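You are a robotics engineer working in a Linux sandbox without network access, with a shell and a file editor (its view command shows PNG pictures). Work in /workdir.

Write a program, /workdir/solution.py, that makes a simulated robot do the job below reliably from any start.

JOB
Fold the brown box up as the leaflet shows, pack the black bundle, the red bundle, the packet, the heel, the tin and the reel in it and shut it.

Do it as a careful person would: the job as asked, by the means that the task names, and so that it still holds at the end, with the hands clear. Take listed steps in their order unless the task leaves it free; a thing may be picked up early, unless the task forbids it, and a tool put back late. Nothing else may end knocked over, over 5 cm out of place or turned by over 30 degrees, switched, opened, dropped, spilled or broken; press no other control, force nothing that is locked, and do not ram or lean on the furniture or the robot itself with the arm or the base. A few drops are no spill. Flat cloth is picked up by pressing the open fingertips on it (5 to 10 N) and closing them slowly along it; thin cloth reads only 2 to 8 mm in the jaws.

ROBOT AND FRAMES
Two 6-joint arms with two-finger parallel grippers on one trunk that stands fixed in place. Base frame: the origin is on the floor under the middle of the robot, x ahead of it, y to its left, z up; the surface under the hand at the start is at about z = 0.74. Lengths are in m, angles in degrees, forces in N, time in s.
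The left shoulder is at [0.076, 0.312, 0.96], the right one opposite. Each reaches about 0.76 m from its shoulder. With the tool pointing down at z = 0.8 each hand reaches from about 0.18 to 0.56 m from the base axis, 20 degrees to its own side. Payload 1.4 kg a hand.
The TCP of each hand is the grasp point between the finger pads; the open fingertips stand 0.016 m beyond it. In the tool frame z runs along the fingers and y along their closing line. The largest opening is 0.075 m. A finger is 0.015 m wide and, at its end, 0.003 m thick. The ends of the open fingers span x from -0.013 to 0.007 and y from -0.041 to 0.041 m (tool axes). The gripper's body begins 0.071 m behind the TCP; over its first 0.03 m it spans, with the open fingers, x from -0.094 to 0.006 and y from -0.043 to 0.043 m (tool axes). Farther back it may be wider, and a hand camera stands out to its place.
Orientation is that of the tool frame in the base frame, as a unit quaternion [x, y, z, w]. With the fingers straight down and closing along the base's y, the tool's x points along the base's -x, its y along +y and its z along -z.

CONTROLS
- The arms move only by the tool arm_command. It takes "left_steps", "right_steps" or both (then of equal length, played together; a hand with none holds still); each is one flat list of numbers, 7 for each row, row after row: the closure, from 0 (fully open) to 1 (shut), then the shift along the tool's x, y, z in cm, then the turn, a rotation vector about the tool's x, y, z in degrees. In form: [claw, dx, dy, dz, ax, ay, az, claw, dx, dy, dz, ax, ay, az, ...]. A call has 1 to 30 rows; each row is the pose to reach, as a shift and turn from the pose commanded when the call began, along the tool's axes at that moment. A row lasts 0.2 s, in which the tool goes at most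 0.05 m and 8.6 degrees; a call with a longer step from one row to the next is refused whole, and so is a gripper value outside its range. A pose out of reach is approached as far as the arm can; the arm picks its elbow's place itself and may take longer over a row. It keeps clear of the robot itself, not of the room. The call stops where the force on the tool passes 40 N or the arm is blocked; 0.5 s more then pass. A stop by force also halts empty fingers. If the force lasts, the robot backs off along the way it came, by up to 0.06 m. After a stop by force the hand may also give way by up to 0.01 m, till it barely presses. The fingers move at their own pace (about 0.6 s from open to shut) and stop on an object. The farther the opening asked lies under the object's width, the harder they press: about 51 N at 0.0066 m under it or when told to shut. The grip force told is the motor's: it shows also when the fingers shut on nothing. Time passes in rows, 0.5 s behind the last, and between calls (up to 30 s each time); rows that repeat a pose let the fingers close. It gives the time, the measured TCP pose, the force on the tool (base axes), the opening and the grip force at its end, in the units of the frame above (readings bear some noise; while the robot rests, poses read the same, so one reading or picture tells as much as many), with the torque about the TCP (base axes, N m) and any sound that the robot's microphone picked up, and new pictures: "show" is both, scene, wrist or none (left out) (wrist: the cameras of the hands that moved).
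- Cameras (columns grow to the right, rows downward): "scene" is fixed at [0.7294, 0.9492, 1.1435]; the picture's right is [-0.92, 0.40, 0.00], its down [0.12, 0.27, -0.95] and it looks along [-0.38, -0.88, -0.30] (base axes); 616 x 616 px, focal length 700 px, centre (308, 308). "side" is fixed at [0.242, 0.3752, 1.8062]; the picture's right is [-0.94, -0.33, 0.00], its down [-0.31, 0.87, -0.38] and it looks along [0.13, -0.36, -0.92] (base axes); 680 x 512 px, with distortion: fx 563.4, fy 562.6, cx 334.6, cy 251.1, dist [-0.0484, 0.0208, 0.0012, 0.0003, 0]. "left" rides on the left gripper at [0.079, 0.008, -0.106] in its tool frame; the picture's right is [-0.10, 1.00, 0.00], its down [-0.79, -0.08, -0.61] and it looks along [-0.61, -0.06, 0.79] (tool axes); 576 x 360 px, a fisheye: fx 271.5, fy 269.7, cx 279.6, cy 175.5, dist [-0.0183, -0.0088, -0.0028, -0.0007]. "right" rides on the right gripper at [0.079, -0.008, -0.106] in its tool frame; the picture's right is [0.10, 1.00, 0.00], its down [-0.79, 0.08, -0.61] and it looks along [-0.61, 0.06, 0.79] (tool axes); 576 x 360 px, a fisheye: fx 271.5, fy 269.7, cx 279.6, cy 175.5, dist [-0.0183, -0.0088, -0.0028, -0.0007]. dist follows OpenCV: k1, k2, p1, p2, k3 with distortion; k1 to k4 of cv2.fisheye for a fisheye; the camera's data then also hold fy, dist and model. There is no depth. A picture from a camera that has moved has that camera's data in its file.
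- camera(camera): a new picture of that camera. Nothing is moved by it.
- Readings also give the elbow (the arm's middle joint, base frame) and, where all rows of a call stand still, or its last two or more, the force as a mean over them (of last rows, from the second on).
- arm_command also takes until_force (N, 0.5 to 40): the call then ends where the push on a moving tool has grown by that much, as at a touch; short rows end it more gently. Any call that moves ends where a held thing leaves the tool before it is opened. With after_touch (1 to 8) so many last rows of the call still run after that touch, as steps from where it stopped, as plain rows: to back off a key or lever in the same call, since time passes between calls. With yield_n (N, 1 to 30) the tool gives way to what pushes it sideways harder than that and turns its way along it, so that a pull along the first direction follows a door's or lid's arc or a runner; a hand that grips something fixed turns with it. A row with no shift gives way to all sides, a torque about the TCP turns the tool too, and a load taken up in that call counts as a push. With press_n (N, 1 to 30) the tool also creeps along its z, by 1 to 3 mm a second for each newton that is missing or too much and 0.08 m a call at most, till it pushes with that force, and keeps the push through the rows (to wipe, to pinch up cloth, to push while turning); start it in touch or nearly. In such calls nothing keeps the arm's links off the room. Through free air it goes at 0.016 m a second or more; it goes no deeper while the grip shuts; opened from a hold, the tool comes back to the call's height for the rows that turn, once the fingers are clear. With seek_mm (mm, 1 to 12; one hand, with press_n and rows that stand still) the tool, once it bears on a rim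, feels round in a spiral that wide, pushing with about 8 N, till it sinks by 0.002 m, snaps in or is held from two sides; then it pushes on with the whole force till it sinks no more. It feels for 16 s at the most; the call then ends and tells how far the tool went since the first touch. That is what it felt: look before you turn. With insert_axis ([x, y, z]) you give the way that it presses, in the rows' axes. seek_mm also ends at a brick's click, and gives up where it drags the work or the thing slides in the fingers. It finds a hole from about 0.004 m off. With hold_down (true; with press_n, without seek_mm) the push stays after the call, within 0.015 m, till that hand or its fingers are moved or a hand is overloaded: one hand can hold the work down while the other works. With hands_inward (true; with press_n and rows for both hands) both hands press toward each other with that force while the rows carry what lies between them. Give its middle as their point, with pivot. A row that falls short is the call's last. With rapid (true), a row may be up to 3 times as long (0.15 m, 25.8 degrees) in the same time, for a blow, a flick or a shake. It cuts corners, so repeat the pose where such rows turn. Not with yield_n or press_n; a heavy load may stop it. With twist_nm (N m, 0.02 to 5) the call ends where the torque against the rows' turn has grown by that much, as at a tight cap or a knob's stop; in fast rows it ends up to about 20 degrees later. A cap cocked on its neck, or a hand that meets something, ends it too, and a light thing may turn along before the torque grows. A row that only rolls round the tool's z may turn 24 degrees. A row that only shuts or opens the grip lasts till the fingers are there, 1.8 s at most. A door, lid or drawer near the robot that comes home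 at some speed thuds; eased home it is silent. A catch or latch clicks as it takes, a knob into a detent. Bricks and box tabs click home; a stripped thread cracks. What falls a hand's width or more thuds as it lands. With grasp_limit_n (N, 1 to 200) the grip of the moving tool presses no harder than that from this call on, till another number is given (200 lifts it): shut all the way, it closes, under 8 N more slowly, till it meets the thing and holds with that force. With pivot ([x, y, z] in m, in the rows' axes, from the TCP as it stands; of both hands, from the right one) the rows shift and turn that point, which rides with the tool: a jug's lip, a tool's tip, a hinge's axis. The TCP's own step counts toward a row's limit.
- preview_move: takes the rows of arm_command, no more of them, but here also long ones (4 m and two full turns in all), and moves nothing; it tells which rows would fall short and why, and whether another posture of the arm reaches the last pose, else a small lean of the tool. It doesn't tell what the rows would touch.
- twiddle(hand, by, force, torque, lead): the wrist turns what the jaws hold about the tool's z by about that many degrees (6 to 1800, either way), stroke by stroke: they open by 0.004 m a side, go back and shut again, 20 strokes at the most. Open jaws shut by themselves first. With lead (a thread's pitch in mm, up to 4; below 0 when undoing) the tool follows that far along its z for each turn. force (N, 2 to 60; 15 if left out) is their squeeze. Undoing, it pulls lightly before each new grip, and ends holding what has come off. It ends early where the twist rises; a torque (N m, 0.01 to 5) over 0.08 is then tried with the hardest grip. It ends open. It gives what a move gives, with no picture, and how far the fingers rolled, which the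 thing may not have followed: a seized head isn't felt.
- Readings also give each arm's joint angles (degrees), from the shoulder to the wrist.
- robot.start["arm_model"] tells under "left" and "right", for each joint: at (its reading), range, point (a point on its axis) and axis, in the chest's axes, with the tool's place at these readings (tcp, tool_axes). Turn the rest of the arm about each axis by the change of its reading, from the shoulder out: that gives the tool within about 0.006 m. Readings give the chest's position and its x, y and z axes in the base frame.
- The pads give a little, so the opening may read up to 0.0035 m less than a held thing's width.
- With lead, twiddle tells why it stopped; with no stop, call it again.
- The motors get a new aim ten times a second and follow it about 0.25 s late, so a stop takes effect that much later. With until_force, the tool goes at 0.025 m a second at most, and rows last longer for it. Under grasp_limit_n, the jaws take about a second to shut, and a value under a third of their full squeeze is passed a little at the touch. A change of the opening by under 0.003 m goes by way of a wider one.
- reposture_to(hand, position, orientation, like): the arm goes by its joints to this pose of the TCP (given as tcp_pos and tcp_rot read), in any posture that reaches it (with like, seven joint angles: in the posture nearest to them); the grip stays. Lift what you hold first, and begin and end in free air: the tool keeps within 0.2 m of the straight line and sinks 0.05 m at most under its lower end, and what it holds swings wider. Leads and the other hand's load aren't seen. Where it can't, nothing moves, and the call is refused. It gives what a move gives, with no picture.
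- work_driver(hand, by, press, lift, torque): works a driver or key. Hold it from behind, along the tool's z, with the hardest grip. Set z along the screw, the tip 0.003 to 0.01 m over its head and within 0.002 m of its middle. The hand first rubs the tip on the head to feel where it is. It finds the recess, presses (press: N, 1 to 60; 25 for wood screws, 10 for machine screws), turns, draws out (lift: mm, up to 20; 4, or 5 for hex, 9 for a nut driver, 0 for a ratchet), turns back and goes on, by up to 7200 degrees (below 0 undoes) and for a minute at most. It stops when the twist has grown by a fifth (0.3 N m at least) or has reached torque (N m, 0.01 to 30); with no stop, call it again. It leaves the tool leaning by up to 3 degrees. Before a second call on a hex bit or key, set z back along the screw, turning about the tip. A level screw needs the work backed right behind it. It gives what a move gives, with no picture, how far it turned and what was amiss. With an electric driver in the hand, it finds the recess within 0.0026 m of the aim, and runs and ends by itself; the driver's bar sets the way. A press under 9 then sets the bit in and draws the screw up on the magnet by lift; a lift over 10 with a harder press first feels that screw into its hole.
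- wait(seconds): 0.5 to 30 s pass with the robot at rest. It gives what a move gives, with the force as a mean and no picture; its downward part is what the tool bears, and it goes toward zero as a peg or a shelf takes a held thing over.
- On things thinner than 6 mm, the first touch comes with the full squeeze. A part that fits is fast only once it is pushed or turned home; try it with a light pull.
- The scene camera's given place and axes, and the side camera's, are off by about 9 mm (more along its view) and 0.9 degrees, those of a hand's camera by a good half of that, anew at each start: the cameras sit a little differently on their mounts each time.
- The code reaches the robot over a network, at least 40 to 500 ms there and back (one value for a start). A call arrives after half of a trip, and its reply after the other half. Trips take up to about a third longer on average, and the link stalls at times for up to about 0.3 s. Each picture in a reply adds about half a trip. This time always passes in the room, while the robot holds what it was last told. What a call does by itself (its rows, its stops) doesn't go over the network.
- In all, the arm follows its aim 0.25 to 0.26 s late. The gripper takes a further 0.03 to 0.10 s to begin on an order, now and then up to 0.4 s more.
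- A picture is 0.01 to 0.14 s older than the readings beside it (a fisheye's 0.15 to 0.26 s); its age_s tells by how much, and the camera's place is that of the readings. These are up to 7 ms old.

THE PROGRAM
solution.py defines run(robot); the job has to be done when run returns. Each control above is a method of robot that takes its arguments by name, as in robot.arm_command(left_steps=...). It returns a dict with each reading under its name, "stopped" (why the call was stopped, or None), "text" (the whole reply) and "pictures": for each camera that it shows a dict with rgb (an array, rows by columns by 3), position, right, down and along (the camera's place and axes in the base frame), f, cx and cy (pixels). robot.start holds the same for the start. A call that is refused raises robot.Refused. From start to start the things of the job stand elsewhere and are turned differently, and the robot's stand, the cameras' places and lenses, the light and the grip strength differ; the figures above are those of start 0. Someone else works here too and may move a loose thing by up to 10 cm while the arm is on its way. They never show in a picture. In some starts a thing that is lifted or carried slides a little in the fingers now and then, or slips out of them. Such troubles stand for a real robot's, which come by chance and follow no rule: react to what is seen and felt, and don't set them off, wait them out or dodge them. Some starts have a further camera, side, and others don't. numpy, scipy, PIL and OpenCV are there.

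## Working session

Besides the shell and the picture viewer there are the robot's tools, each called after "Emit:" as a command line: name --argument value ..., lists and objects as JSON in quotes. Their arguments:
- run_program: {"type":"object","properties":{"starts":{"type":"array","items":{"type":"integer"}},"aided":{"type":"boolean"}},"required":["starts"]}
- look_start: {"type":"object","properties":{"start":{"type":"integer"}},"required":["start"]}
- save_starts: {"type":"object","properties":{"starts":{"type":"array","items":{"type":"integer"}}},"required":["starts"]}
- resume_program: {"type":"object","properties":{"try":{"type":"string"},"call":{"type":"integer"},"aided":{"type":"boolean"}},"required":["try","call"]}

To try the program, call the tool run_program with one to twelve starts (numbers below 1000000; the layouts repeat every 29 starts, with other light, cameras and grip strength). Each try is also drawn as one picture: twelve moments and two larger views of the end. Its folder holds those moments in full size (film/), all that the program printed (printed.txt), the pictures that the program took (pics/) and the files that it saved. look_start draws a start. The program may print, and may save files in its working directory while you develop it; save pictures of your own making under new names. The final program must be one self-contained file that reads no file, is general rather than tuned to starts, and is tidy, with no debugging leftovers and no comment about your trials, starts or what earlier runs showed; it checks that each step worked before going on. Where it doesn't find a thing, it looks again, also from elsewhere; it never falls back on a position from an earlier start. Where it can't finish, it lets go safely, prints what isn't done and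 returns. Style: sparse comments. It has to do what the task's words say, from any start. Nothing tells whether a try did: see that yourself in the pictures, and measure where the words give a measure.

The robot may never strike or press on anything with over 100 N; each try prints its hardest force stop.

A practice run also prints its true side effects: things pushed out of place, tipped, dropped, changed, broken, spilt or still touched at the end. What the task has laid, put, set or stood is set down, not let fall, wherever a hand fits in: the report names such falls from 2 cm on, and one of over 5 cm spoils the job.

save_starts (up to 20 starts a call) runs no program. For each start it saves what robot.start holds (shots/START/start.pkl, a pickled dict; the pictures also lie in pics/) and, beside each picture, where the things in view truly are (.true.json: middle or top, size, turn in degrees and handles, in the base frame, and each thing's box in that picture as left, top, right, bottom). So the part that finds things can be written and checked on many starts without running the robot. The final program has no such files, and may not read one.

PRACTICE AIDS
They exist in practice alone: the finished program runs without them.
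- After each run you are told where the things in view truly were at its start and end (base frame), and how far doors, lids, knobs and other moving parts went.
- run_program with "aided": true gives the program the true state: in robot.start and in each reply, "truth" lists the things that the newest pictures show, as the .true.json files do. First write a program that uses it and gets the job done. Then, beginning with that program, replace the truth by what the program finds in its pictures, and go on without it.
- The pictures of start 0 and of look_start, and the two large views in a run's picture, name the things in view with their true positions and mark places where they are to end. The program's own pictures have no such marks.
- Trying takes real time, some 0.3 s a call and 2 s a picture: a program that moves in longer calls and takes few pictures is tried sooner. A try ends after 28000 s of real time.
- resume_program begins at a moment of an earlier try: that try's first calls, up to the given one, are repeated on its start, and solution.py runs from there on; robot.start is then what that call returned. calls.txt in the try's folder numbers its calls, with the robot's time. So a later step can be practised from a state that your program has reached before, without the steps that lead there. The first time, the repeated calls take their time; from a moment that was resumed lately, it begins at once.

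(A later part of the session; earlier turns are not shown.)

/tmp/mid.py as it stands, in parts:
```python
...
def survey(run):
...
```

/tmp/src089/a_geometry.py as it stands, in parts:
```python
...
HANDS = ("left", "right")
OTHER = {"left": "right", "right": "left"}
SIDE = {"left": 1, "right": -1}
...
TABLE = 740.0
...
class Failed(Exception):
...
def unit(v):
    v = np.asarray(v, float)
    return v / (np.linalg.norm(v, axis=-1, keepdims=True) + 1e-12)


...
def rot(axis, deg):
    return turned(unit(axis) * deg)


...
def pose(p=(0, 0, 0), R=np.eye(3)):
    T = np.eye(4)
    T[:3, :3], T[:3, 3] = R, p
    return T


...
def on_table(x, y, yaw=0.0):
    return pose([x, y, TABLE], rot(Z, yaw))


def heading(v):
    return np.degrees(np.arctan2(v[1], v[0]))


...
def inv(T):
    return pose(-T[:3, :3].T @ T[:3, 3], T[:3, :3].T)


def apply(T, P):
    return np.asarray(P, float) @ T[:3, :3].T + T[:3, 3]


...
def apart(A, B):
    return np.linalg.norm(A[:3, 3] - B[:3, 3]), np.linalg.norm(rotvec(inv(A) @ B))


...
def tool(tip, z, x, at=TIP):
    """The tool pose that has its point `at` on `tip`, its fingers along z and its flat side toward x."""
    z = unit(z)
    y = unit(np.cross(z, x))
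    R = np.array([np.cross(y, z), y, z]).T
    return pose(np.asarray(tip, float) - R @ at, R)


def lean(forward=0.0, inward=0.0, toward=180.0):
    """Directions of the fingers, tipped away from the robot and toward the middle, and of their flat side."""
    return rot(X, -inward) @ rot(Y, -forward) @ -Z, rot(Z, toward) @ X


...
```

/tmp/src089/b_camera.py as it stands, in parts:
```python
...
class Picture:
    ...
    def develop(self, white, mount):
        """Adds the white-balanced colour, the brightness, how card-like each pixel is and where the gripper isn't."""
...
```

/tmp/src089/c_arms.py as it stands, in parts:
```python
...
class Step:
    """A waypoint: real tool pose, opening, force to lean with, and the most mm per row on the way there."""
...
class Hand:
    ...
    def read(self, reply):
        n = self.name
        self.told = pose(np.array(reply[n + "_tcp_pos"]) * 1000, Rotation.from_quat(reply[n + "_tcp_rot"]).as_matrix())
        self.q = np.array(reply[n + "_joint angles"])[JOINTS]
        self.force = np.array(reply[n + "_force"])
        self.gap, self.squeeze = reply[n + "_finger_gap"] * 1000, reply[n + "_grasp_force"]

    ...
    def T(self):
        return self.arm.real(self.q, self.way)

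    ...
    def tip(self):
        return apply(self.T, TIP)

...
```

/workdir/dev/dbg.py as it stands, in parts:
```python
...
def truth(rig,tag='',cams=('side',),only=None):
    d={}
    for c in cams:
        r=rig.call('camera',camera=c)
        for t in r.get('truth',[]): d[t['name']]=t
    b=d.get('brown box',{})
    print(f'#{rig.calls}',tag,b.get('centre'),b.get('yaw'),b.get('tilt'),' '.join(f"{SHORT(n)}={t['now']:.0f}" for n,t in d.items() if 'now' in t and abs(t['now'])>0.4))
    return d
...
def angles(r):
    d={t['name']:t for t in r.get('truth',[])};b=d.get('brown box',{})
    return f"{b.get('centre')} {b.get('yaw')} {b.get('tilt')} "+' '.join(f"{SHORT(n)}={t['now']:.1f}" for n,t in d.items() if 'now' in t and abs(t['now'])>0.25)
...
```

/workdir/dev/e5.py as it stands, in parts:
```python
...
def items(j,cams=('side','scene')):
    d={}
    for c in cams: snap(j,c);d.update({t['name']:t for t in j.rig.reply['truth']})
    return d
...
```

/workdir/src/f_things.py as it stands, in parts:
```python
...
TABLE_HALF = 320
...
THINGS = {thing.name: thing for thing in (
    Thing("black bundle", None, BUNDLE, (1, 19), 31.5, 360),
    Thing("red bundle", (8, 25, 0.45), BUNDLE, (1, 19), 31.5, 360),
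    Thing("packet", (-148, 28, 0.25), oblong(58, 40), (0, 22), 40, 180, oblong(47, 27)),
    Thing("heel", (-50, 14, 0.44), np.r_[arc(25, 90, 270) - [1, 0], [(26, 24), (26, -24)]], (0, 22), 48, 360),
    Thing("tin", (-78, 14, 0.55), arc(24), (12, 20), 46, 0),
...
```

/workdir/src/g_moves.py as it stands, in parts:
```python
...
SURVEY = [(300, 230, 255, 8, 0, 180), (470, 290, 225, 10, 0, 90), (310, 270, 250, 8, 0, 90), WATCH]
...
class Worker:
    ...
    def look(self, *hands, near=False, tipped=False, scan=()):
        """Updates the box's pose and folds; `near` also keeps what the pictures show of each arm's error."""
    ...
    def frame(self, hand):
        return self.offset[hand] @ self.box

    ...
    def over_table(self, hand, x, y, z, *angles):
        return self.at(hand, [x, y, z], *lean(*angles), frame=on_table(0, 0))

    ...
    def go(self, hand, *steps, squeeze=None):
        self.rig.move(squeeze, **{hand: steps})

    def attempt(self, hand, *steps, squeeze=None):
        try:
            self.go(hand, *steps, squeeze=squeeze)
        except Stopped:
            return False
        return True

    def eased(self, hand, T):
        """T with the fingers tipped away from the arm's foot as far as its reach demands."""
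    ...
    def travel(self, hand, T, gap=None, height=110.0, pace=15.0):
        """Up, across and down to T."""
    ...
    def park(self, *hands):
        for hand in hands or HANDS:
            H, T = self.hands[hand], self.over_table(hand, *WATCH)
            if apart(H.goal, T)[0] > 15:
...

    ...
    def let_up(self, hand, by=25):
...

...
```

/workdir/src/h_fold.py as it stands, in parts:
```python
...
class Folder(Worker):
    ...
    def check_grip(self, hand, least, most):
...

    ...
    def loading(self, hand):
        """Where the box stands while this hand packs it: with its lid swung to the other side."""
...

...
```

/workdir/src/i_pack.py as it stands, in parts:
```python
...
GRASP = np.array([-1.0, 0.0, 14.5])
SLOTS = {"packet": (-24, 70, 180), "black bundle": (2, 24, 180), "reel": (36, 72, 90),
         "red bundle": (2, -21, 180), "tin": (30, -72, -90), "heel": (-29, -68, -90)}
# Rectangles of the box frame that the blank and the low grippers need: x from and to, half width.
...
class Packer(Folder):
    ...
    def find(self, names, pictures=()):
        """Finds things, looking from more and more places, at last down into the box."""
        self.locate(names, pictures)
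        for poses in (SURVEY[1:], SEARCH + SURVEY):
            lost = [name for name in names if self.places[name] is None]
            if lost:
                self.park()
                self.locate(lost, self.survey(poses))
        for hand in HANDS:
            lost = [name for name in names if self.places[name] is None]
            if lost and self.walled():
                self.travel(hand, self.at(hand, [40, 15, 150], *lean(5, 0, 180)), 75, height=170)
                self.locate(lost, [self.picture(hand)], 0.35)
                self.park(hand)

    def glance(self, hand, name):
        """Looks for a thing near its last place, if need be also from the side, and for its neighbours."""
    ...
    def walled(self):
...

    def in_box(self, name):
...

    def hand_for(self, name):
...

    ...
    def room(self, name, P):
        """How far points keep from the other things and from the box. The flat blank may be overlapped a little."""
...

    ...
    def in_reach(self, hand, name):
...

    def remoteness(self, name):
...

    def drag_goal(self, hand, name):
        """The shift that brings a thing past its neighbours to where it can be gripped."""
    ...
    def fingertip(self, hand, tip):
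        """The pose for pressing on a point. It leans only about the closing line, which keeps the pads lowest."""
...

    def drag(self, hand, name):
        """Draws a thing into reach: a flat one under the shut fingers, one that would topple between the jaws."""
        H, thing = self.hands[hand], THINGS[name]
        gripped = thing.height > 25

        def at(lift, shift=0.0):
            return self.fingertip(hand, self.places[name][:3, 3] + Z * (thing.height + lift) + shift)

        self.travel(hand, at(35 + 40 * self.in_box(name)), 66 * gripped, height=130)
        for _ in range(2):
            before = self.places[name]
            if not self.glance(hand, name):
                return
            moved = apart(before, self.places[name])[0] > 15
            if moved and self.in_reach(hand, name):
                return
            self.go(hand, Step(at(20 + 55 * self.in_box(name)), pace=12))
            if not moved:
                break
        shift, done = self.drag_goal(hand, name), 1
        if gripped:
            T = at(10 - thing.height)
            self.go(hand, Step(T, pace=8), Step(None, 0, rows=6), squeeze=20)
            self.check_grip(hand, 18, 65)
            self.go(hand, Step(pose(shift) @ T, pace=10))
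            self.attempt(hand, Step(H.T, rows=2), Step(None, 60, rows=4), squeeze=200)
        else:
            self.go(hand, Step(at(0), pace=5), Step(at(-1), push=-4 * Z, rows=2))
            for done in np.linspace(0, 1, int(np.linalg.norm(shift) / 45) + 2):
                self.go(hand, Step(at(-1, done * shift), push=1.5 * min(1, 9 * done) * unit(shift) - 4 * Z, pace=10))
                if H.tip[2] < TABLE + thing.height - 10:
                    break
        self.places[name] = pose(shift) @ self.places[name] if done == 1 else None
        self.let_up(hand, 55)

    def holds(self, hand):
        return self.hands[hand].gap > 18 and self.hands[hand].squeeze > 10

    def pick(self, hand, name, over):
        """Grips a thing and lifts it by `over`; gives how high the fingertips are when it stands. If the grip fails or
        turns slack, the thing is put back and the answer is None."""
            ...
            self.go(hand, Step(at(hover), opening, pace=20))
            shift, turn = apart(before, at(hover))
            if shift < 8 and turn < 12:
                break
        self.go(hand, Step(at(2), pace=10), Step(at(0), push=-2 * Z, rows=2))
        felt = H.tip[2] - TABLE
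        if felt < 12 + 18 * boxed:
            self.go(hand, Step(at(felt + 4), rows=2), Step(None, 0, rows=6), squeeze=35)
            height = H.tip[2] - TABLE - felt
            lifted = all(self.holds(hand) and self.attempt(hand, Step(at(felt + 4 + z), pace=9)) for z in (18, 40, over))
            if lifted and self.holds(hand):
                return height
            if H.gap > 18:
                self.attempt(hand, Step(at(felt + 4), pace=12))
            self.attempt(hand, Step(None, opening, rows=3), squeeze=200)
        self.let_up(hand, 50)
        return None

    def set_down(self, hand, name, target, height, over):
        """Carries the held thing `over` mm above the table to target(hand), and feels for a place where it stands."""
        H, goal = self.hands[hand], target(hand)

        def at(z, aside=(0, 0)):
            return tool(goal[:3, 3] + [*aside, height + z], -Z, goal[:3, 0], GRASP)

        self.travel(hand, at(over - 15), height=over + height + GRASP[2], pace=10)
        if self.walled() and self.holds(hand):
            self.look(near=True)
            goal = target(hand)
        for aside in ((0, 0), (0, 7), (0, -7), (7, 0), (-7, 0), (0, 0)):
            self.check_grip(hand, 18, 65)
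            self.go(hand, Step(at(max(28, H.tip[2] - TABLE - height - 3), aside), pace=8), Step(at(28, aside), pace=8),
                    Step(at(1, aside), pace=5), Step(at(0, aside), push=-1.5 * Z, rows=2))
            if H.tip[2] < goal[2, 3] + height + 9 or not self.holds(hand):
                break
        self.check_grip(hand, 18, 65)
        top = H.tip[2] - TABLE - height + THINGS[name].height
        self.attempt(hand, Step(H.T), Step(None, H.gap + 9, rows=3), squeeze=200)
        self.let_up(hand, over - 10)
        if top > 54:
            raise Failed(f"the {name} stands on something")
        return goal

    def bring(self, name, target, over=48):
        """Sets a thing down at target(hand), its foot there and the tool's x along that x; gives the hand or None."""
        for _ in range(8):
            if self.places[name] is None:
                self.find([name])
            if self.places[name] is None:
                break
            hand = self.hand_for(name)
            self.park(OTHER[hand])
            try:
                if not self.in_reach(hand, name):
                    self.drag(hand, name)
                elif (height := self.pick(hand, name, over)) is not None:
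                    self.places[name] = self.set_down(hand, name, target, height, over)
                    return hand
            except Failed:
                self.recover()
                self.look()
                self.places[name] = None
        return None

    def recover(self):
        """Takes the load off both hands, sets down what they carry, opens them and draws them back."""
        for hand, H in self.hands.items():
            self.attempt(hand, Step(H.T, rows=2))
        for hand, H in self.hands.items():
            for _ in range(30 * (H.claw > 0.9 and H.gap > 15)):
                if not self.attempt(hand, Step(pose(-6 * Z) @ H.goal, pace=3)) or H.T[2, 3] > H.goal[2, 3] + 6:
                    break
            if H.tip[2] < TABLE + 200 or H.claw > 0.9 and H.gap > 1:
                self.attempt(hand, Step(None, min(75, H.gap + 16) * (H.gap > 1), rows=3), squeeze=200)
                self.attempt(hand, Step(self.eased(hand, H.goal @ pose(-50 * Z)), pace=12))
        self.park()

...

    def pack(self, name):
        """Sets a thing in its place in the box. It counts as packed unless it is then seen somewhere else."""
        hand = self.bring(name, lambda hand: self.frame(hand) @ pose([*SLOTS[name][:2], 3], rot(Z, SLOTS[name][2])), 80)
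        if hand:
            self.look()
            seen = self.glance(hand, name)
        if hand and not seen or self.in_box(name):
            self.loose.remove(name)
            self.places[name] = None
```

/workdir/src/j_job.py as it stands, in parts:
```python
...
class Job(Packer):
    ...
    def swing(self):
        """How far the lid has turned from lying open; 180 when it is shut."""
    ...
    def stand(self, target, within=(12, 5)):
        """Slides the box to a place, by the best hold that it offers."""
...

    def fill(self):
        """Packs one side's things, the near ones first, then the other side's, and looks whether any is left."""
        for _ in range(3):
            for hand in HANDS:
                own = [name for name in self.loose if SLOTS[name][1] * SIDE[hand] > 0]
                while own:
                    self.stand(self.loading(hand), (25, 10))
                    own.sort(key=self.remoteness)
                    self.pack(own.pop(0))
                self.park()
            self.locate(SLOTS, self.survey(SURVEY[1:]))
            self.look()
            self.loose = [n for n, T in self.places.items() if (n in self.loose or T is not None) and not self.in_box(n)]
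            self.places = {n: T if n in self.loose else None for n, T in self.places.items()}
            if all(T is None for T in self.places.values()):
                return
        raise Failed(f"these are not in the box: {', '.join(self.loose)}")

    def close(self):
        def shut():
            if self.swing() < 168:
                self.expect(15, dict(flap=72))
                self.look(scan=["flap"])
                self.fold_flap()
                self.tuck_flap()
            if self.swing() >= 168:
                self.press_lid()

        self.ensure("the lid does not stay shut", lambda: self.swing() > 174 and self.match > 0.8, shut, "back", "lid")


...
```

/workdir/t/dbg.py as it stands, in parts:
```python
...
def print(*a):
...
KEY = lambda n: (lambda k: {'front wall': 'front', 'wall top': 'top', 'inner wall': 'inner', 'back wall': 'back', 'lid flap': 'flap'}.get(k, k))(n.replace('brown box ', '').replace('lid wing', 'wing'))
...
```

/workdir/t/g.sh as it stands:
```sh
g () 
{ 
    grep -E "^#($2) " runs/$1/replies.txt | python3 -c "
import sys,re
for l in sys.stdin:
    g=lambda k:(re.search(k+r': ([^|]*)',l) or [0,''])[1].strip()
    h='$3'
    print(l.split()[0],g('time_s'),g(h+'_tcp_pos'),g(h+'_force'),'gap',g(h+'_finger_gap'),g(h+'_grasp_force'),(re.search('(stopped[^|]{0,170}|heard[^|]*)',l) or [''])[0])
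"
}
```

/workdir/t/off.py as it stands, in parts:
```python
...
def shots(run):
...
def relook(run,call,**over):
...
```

View /tmp/a.png

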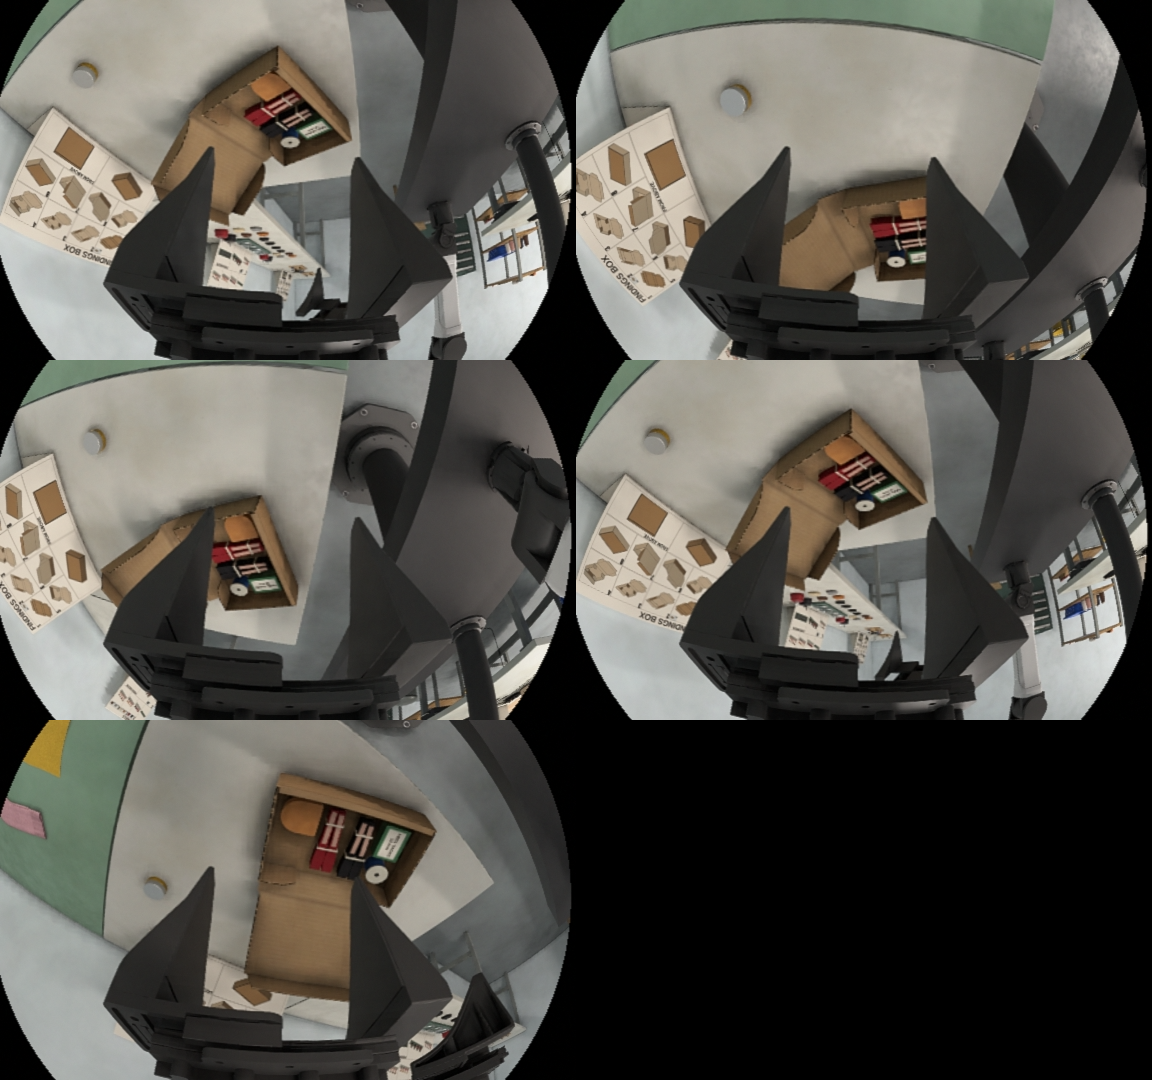

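```bash
cd /workdir && sed -n '/provoked/,$p' runs/091_start3/log.txt | grep -vE "look (aim|ensure)|OFF|roll aim" | cut -c1-130 | head -34; cat > /tmp/f.py <<'E'
import sys
exec(open('/workdir/t/off.py').read())
def dev(run,lo,hi):
    A=shots(run);cal=[p for p in A if hasattr(p,'cal')][-1].cal;S=[p for p in A if lo<=p.call<=hi]
    for p in S: p.develop(cal[p.hand][2],cal[p.hand][0])
    return S
E
cat > /tmp/f1.py <<'E'
exec(open('/tmp/f.py').read())
S=dev('091_start41',536,545)
for p in S:
    print(p.call,p.hand,[(T[:2,3].round().tolist(),round(float(o),2),int(n)) for T,o,n in THINGS['heel'].find(p,lambda q:True)],p.truth.get('heel',{}).get('centre'))
p=[p for p in shots('091_start41') if p.call==547][0];print(p.look[1][0][:2,3],heading(p.look[1][0][:3,0]))
E
python3 /tmp/f1.py
```

```text
  RECOVER 297 provoked ['ensure', 'front', 'front_up', '_lf2']
#318 look tidy lr n175 s0.99 box err [-1, 0, 0] 0 top=56(-5) inner=16(+31?) Rfear=83(+7)
#323 take_wall right g74.7/2.1 (356,19) y-1 t0 Rside=87 Rbear=99 Rfear=85 front=51 inner=16 top=56
#332 roll_front left g36.1/2.1 (371,21) y3 t0 Rside=91 front=57 top=56 inner=16 Lfear=88 Rbear=99 Rfear=88 Lside=90
     latch [-96.4  15.9] gap 30.4 grip 14.6 F -4 front=48 top=66 inner=18
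     latch [-79.1  38.8] gap 3.0 grip 15.9 F 2 front=88 top=5 inner=-1
#334 !! latch_front the left hand missed its grip (371,21) y3 t0 Rside=91 top=5 front=88 Rbear=99 Lfear=90 Rfear=90 Lside=89
  RECOVER 334 the left hand missed its grip ['ensure', 'front', 'front_up', '_lf2', 'latch_front', 'check_grip']
#355 look tidy lr n151 s0.96 box err [0, -2, 0] 0 top=31(+23?) inner=8(+40?)
#360 take_wall left g2.2/75.1 (382,23) y0 t0 Lside=88 Lbear=97 Lfear=86 front=51 top=31 inner=8
#372 take_wall right g74.9/2.0 (354,22) y2 t0 Rside=86 Rbear=99 Rfear=84 front=51 top=31 inner=8
#382 roll_front left g34.6/2.0 (370,22) y2 t0 inner=37 top=98 Rside=91 front=90 Rbear=99 Lfear=90 Rfear=90 Lside=90
     latch [-66.6  15. ] gap 29.0 grip 3.1 F -4 front=90 top=98 inner=56
   STOP 384 ['left'] stopped in row 6 (left hand): the held thing left the tool; the commanded pose i [304.  23.  12.]
     latch [-76.6  15.3] gap 9.0 grip 38.1 F 2 front=90 top=71 inner=109
     latch [-76.2  14. ] gap 9.0 grip 38.2 F -8 front=90 top=71 inner=109
     latch [-75.6  13.2] gap 9.0 grip 37.7 F -14 front=90 top=71 inner=109
     latch [-77.8  11.8] gap 9.0 grip 38.2 F -20 front=90 top=71 inner=109
     latch [-80.    8.1] gap 9.0 grip 37.7 F -26 front=90 top=72 inner=109
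   STOP 390 ['left'] stopped in row 2 (right hand): the force on the tool passed its limit at 40 N (t [293.  29.   4.]
     latch [-84.    7.4] gap 28.3 grip 0.1 F 0 front=90 top=70 inner=109
     latch [-76.   11.3] gap 8.4 grip 33.2 F 2 front=90 top=69 inner=111
     latch [-75.2   9.9] gap 8.4 grip 34.2 F -8 front=90 top=69 inner=111
     latch [-75.1   8.9] gap 8.4 grip 33.5 F -14 front=90 top=69 inner=111
     latch [-76.4   7.4] gap 8.4 grip 34.2 F -20 front=90 top=70 inner=110
     latch [-67.6  11.9] gap 28.9 grip 0.1 F -4 front=90 top=70 inner=106
     latch [-76.3  11.8] gap 8.2 grip 35.4 F 2 front=90 top=66 inner=114
     latch [-74.7  10.9] gap 8.2 grip 36.1 F -8 front=90 top=66 inner=114
     latch [-73.7  10.2] gap 8.2 grip 35.7 F -14 front=90 top=66 inner=114
     latch [-76.1   8.5] gap 8.2 grip 36.5 F -20 front=90 top=66 inner=114
     latch [-77.7   4.6] gap 8.2 grip 36.2 F -26 front=90 top=68 inner=112
   STOP 402 ['left'] stopped in row 2 (left hand): the force on the tool passed its limit at 40 N (th [301.  35.   4.]
     latch [-76.1   6.9] gap 17.3 grip 0.2 F 0 front=90 top=70 inner=106
     latch [-76.7   8.9] gap 8.6 grip 40.0 F 2 front=90 top=68 inner=112
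538 left [([403.0, -118.0], 0.81, 226)] [0.396, -0.092, 0.754]
539 right [([376.0, -73.0], 0.44, 0), ([409.0, 163.0], 0.53, 0), ([345.0, 139.0], 0.67, 0)] [0.396, -0.092, 0.754]
541 left [([406.0, -107.0], 0.61, 510)] [0.396, -0.092, 0.754]
542 right [([398.0, -73.0], 0.67, 894), ([354.0, 108.0], 0.37, 532)] [0.396, -0.092, 0.754]
544 left [([412.0, -128.0], 0.6, 464)] [0.396, -0.092, 0.754]
545 right [([402.0, -74.0], 0.59, 949), ([354.0, 113.0], 0.4, 546), ([403.0, 156.0], 0.51, 206), ([552.0, 338.0], 0.36, 182)] [0.396, -0.092, 0.754]
[394.6  -8.9] 26.44991824803321
```

```bash
cd /workdir && sed -n '/STOP 402/,$p' runs/091_start3/log.txt | grep -vE "look aim|OFF|roll aim|latch \[" | cut -c1-150 | head -24; grep SOUND runs/091_start3/log.txt | cut -c1-100; grep -c "  latch \[" runs/09[01]_*/log.txt | tr '\n' ' ' | sed 's/runs\///g; s/\/log.txt//g'; grep -h SOUND runs/09[01]_*/log.txt | cut -d' ' -f6- | sort | uniq -c
```

```text
   STOP 402 ['left'] stopped in row 2 (left hand): the force on the tool passed its limit at 40 N (th [301.  35.   4.]
#408 !! latch_front the tabs did not click (370,21) y2 t0 Rside=92 front=90 inner=106 top=74 Lfear=90 Rbear=99 Rfear=90 Lside=88
  RECOVER 408 the tabs did not click ['ensure', 'front', 'front_up', '_lf2', 'latch_front']
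   RESYNC 416 left
#419 look ensure lr n190 s0.99 box err [-1, 0, 0] -0 top=74(-5?) inner=105(-84?)
#430 look tidy lr n181 s0.99 box err [-2, 0, 0] -0 top=74(+2?) inner=105(-79?)
#435 take_wall right g74.6/1.9 (368,20) y4 t0 Rside=91 Rbear=99 Rfear=90 inner=105 top=74 front=90
#465 !! latch_front the tabs did not click (376,31) y2 t0 front=90 inner=102 Rside=92 top=78 Rbear=99 Lfear=90 Rfear=90 Lside=89
  RECOVER 465 the tabs did not click ['ensure', 'front', 'front_up', '_lf2', 'latch_front']
#475 look ensure lr n192 s1.00 box err [-2, -2, 0] -0 top=78(+12?) inner=101(-66?)
OOPS Failed('the front wall is not locked') ['stages:2275', 'fold:2067', 'ensure:2013']
calls 475 pics 153 real 1042 cpu 111 start 06:51:00
090_start10:5 090_start12:4 090_start15:9 090_start16:7 090_start17:7 090_start18:5 090_start24:4 090_start26:5 090_start27:7 090_start28:4 090_start3:6 090_start5:6 091_start29:4 091_start3:50 091_start31:9 091_start33:4 091_start41:5 091_start43:8 091_start44:4 091_start46:7 091_start49:10 091_start5:10 091_start52:8 091_start69:5      21 heard: click, click
```

```bash
cd /workdir && . t/g.sh; grep -B6 WAITSTOP runs/091_start41/log.txt | cut -c1-120 | head -7;  g 091_start41 "69[1-8]" right | cut -c1-80; grep -B6 -m1 "waited.*flap=.*Lwing=9[01]$" runs/091_start44/log.txt | tail -3 | cut -c1-120; cat > /tmp/f2.py <<'E'
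exec(open('/workdir/t/off.py').read())
import inspect
for r in '091_start41 091_start31 091_start49 091_start44 091_start46 091_start29 091_start33 091_start43 091_start5'.split():
    A=shots(r);c=[p.call for p in A if hasattr(p,'look')][-1];s=relook(r,c)
    s=s[0] if isinstance(s,tuple) else s
    t={};[t.update(p.truth) for p in A[-2:]]
    print(r,'back %.1f lid %.1f sum %.1f'%(s.angles['back'],s.angles['lid'],s.angles['back']+s.angles['lid']),'share %.2f'%s.share,{KEY(n):v['now'] for n,v in t.items() if KEY(n) in('back','lid')},[v['centre'][2] for n,v in t.items() if 'wing' in n])
E
python3 /tmp/f2.py
```

```text
#690 tuck_flap  g0.1/0.0 (401,-11) y28 t0 lid=84 flap=92
     fol r 1.6 [-56 -39  76][-56  68] back=nan lid=84 flap=92 [401. -11.]
     fol r 5.2 [-55 -40  74][-56  55] back=nan lid=84 flap=92 [401. -11.]
     fol r 9.9 [-56 -41  72][-56  48] back=nan lid=84 flap=92 [401. -11.]
     fol r 12.0 [-58 -40  67][-56  44] back=nan lid=85 flap=92 [401. -11.]
     fol r 12.0 [-59 -38  65][-56  44] back=nan lid=85 flap=92 [402. -11.]
   WAITSTOP stopped (right hand): the force on the tool passed its limit at 40 N (the readings are from after the stop);
#691 1431.3 [0.3337, -0.0051, 0.8425] [-2.0, -1.0, 0.5] gap 0.0 40.2 
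#692 1432.6 [0.3364, -0.0065, 0.83] [-2.8, -1.5, 6.4] gap 0.0 40.6 
#693 1433.7 [0.3365, -0.0061, 0.8274] [-5.2, -4.2, 16.6] gap 0.0 39.9 
#694 1434.8 [0.3353, -0.0058, 0.8258] [-6.8, -6.9, 24.6] gap 0.0 40.5 
#695 1435.8 [0.3339, -0.0071, 0.8207] [-7.2, -6.0, 28.6] gap 0.0 40.0 
#696 1436.9 [0.3334, -0.0087, 0.8191] [-8.1, -5.3, 30.2] gap 0.0 40.1 
#697 1441.0 [0.3332, -0.0083, 0.8156] [-5.8, -3.0, 27.2] gap 0.0 40.3 
#698 1441.7 [0.3369, -0.0048, 0.814] [0.8, 0.2, 0.3] gap 0.0 0.2 stopped (right 

#391 take_edge left flap g1.7/8.6 (315,18) y41 t1 flap=26 lid=30 Lwing=91
#392 carry left flap g2.1/8.6 (348,17) y19 t0 flap=140 lid=21 Lwing=91
#393    waited (353,17) y18 t0 flap=139 lid=21 Lwing=91
091_start41 back 88.3 lid 88.6 sum 176.9 share 0.99 {} [0.777, 0.777]
091_start31 back 90.3 lid 89.9 sum 180.2 share 0.99 {} [0.774, 0.774]
091_start49 back 89.4 lid 85.0 sum 174.4 share 0.97 {} [0.78, 0.78]
091_start44 back 87.9 lid 91.5 sum 179.5 share 0.99 {} [0.768, 0.768]
091_start46 back 90.7 lid 89.3 sum 179.9 share 0.97 {} [0.768, 0.768]
091_start29 back 90.2 lid 89.6 sum 179.8 share 0.98 {} [0.768, 0.768]
091_start33 back 90.5 lid 89.3 sum 179.9 share 0.99 {} [0.768, 0.768]
091_start43 back 90.3 lid 89.7 sum 180.0 share 0.97 {} [0.768, 0.768]
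091_start5 back 90.8 lid 91.3 sum 182.1 share 0.98 {} [0.768, 0.768]
```

```bash
cd /workdir && rm -rf /tmp/src091 && cp -r src /tmp/src091 && cat t/ed.py && cat > /tmp/e1.py <<'E'
exec(open('/workdir/t/ed.py').read())
F='/workdir/src/f_things.py'
def rep(path,a,b):
    s=open(path).read();assert s.count(a)==1,(s.count(a),a);open(path,'w').write(s.replace(a,b))
def span(path,a,b,new):
    s=open(path).read();i=s.index(a);j=s.index(b,i);open(path,'w').write(s[:i]+new+s[j:])
I='/workdir/src/i_pack.py';J='/workdir/src/j_job.py'
rep(I,'''SLOTS = {"packet": (-24, 70, 180), "black bundle": (2, 24, 180), "reel": (36, 72, 90),
         "red bundle": (2, -21, 180), "tin": (30, -72, -90), "heel": (-29, -68, -90)}''',
'''SLOTS = {"packet": (-22, 70, 180), "black bundle": (5, 17, 180), "reel": (36, 72, 90),
         "red bundle": (5, -36, 180), "tin": (30, -71, -90), "heel": (-29, -67, -90)}
SNUG = 23                                               # the red bundle is slid this far left, to make room for the rest''')
rep(I,'''        for hand in HANDS:
            lost = [name for name in names if self.places[name] is None]
            if lost and self.walled():
                self.travel(hand, self.at(hand, [40, 15, 150], *lean(5, 0, 180)), 75, height=170)
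''','''        for hand in HANDS:
            lost = [name for name in names if self.places[name] is None]
            if lost and self.walled():
                over = pose(self.box[:3, 3] - on_table(0, 0)[:3, 3]) @ self.over_table(hand, 30, 25, 150, 12, 0, 165)
                self.travel(hand, self.eased(hand, over), 75, height=170)
''')
span(I,'    def drag(self','    def holds(self','''    def drag(self, hand, name):
        """Draws a thing into reach: between the jaws if it fits them as it lies, else under the shut fingers."""
        H, thing = self.hands[hand], THINGS[name]

        def across():
            T = self.places[name]
            side = self.fingertip(hand, T[:3, 3])[:3, 1]
            extent = (apply(T, thing.body) - T[:3, 3]) @ side
            return np.ptp(extent), side * (extent.min() + extent.max()) / 2

        def at(lift, shift=0.0):
            return self.fingertip(hand, self.places[name][:3, 3] + across()[1] + Z * (thing.height + lift) + shift)

        self.travel(hand, at(35), 75, height=130)
        for _ in range(2):
            before = self.places[name]
            if not self.glance(hand, name):
                return
            moved = apart(before, self.places[name])[0] > 15
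            if moved and self.in_reach(hand, name):
                return
            self.go(hand, Step(at(20), pace=12))
            if not moved:
                break
        shift, width, done = self.drag_goal(hand, name), across()[0], 1
        if width < 63:
            T = at(2 - thing.height)
            shift *= min(1, 90 / np.linalg.norm(shift)) if T[2, 2] > -0.77 else 1     # the camera is low when leaning far
            self.go(hand, Step(None, min(75, width + 24), rows=2), Step(T, pace=6), Step(T, push=-2 * Z, rows=2))
            T = pose(Z * (H.T[2, 3] - T[2, 3] + 5)) @ T
            self.go(hand, Step(T, rows=2), Step(None, 0, rows=6), squeeze=25)
            self.check_grip(hand, 15, 70)
            self.go(hand, Step(pose(7 * Z) @ T, pace=4), Step(pose(shift + 7 * Z) @ T, pace=10), Step(pose(shift) @ T, pace=4))
            self.attempt(hand, Step(H.T, rows=2), Step(None, min(75, H.gap + 20), rows=4), squeeze=200)
        else:
            self.go(hand, Step(None, 0, rows=4), Step(at(0), pace=5), Step(at(-1), push=-5 * Z, rows=2))
            for done in np.linspace(0, 1, int(np.linalg.norm(shift) / 45) + 2):
                self.go(hand, Step(at(-1, done * shift), push=1.5 * min(1, 9 * done) * unit(shift) - 5 * Z, pace=10))
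                if H.tip[2] < TABLE + thing.height - 10:
                    break
        self.places[name] = pose(shift) @ self.places[name] if done == 1 else None
        self.let_up(hand, 55)

    def topple(self, hand, name):
        """Lays a thing flat that stands on its edge between the jaws, by a push high up toward the free side."""
        H, foot = self.hands[hand], self.places[name][:3, 3]
        way = max((s * H.goal[:3, 1] for s in (1, -1)), key=lambda v: min(
            self.room(name, foot + 45 * v), TABLE_HALF - abs((foot + 45 * v)[1] - self.middle), (foot + 45 * v)[0] - self.edge))
        T = pose(Z * (TABLE + 34 - H.tip[2])) @ H.goal
        self.go(hand, Step(None, 75, rows=5), Step(T, pace=8), Step(pose(56 * way) @ T, pace=5), squeeze=200)
        self.places[name] = pose(35 * way) @ self.places[name]

''')
rep(I,'''            height = H.tip[2] - TABLE - felt
            lifted =''','''            height = H.tip[2] - TABLE - felt
            if 15 < H.gap < thing.width - 15:
                self.topple(hand, name)
                return self.let_up(hand, 50)
            lifted =''')
span(I,'    def set_down(self','    def recover(self','''    def set_down(self, hand, name, target, height, over, slide):
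        """Carries the held thing `over` mm above the table to target(hand), feels for a place where it stands, and
        slides it `slide` mm to the box's left."""
        H, goal, last = self.hands[hand], target(hand), (0, 0)

        def at(z, x=0, y=0):
            return tool(goal[:3, 3] + self.box[:3, :3] @ [x, y, height + z], -Z, goal[:3, 0], GRASP)

        self.travel(hand, at(over - 15), height=over + height + GRASP[2], pace=10)
        if self.walled() and self.holds(hand):
            self.look(near=True)
            goal = target(hand)
        outward = 8 * np.sign(apply(inv(self.box), goal[:3, 3])[1])
        for x, y in ((0, 0), (0, outward), (0, -outward), (8, 0), (-8, 0), (0, 0)):
            self.check_grip(hand, 18, 65)
            clear = max(34, H.tip[2] - goal[2, 3] - height + 8)
            self.go(hand, Step(at(clear, *last), pace=8), Step(at(clear, x, y), pace=8), Step(at(28, x, y), pace=8),
                    Step(at(1, x, y), pace=5), Step(at(0, x, y), push=-1.5 * Z, rows=2))
            last = x, y
            if H.tip[2] < goal[2, 3] + height + 9 or not self.holds(hand):
                break
        if slide and self.holds(hand):
            self.go(hand, Step(at(4, x, y), rows=2), Step(at(4, x, slide), pace=4), Step(at(0, x, slide), push=-1.5 * Z, rows=2))
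        self.check_grip(hand, 18, 65)
        top = H.tip[2] - TABLE - height + THINGS[name].height
        self.attempt(hand, Step(H.T), Step(None, H.gap + 9, rows=3), squeeze=200)
        self.let_up(hand, over - 10)
        if top > 54:
            raise Failed(f"the {name} stands on something")
        return goal

    def bring(self, name, target, over=48, slide=0):
        """Sets a thing down at target(hand), its foot there and the tool's x along that x; gives the hand or None."""
        for _ in range(8):
            try:
                if self.places[name] is None:
                    self.find([name])
                hand = self.hand_for(name)
                if self.places[name] is None or self.in_box(name) and not self.in_reach(hand, name):
                    break
                self.park(OTHER[hand])
                if not self.in_reach(hand, name):
                    self.drag(hand, name)
                elif (height := self.pick(hand, name, over)) is not None:
                    self.places[name] = self.set_down(hand, name, target, height, over, slide)
                    return hand
            except Failed:
                self.recover()
                self.look()
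                self.places[name] = None
        return None

''')
span(I,'    def pack(self','            self.look()\n            seen','''    def pack(self, name):
        """Sets a thing in its place in the box. It counts as packed unless it is then seen somewhere else."""
        x, y, toward = SLOTS[name]
        hand = self.bring(name, lambda hand: self.frame(hand) @ pose([x, y, 3], rot(Z, toward)), 80, SNUG * (name == "red bundle"))
        if hand:
''')
span(J,'    def fill(self','    def close(self','''    def fill(self):
        """Packs from left to right. Of one side's things the near ones go first, as the far ones are drawn past them."""
        for _ in range(3):
            for hand in HANDS:
                own = [name for name in self.loose if SLOTS[name][1] * SIDE[hand] > 0]
                while own:
                    self.stand(self.loading(hand), (25, 10))
                    own.sort(key=lambda name: (name != "red bundle", self.remoteness(name)))
                    self.pack(own.pop(0))
                self.park()
            self.look()
            self.find(self.loose, self.survey(SURVEY[1:]) if self.loose else ())
            self.loose = [name for name in self.loose if not self.in_box(name)]
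            self.places = {n: T if n in self.loose else None for n, T in self.places.items()}
            if not self.loose:
                return
        if any(T is not None for T in self.places.values()):
            raise Failed(f"these are not in the box: {', '.join(self.loose)}")

''')
rep(J,'self.swing() > 174 and','self.swing() > 177.5 and')
E
python3 /tmp/e1.py && echo done
```

```text
def sub(path, a, b, n=1):
    path='/workdir/'+path;s=open(path).read(); assert s.count(a)>=1,(path,a); open(path,'w').write(s.replace(a,b) if n==0 else s.replace(a,b,n))
def cut(path, a, b, new):
    path='/workdir/'+path;s=open(path).read(); i=s.index(a); j=s.index(b,i) if b else len(s); open(path,'w').write(s[:i]+new+s[j:])
G,H,I,J='src/g_moves.py','src/h_fold.py','src/i_pack.py','src/j_job.py'
done
```

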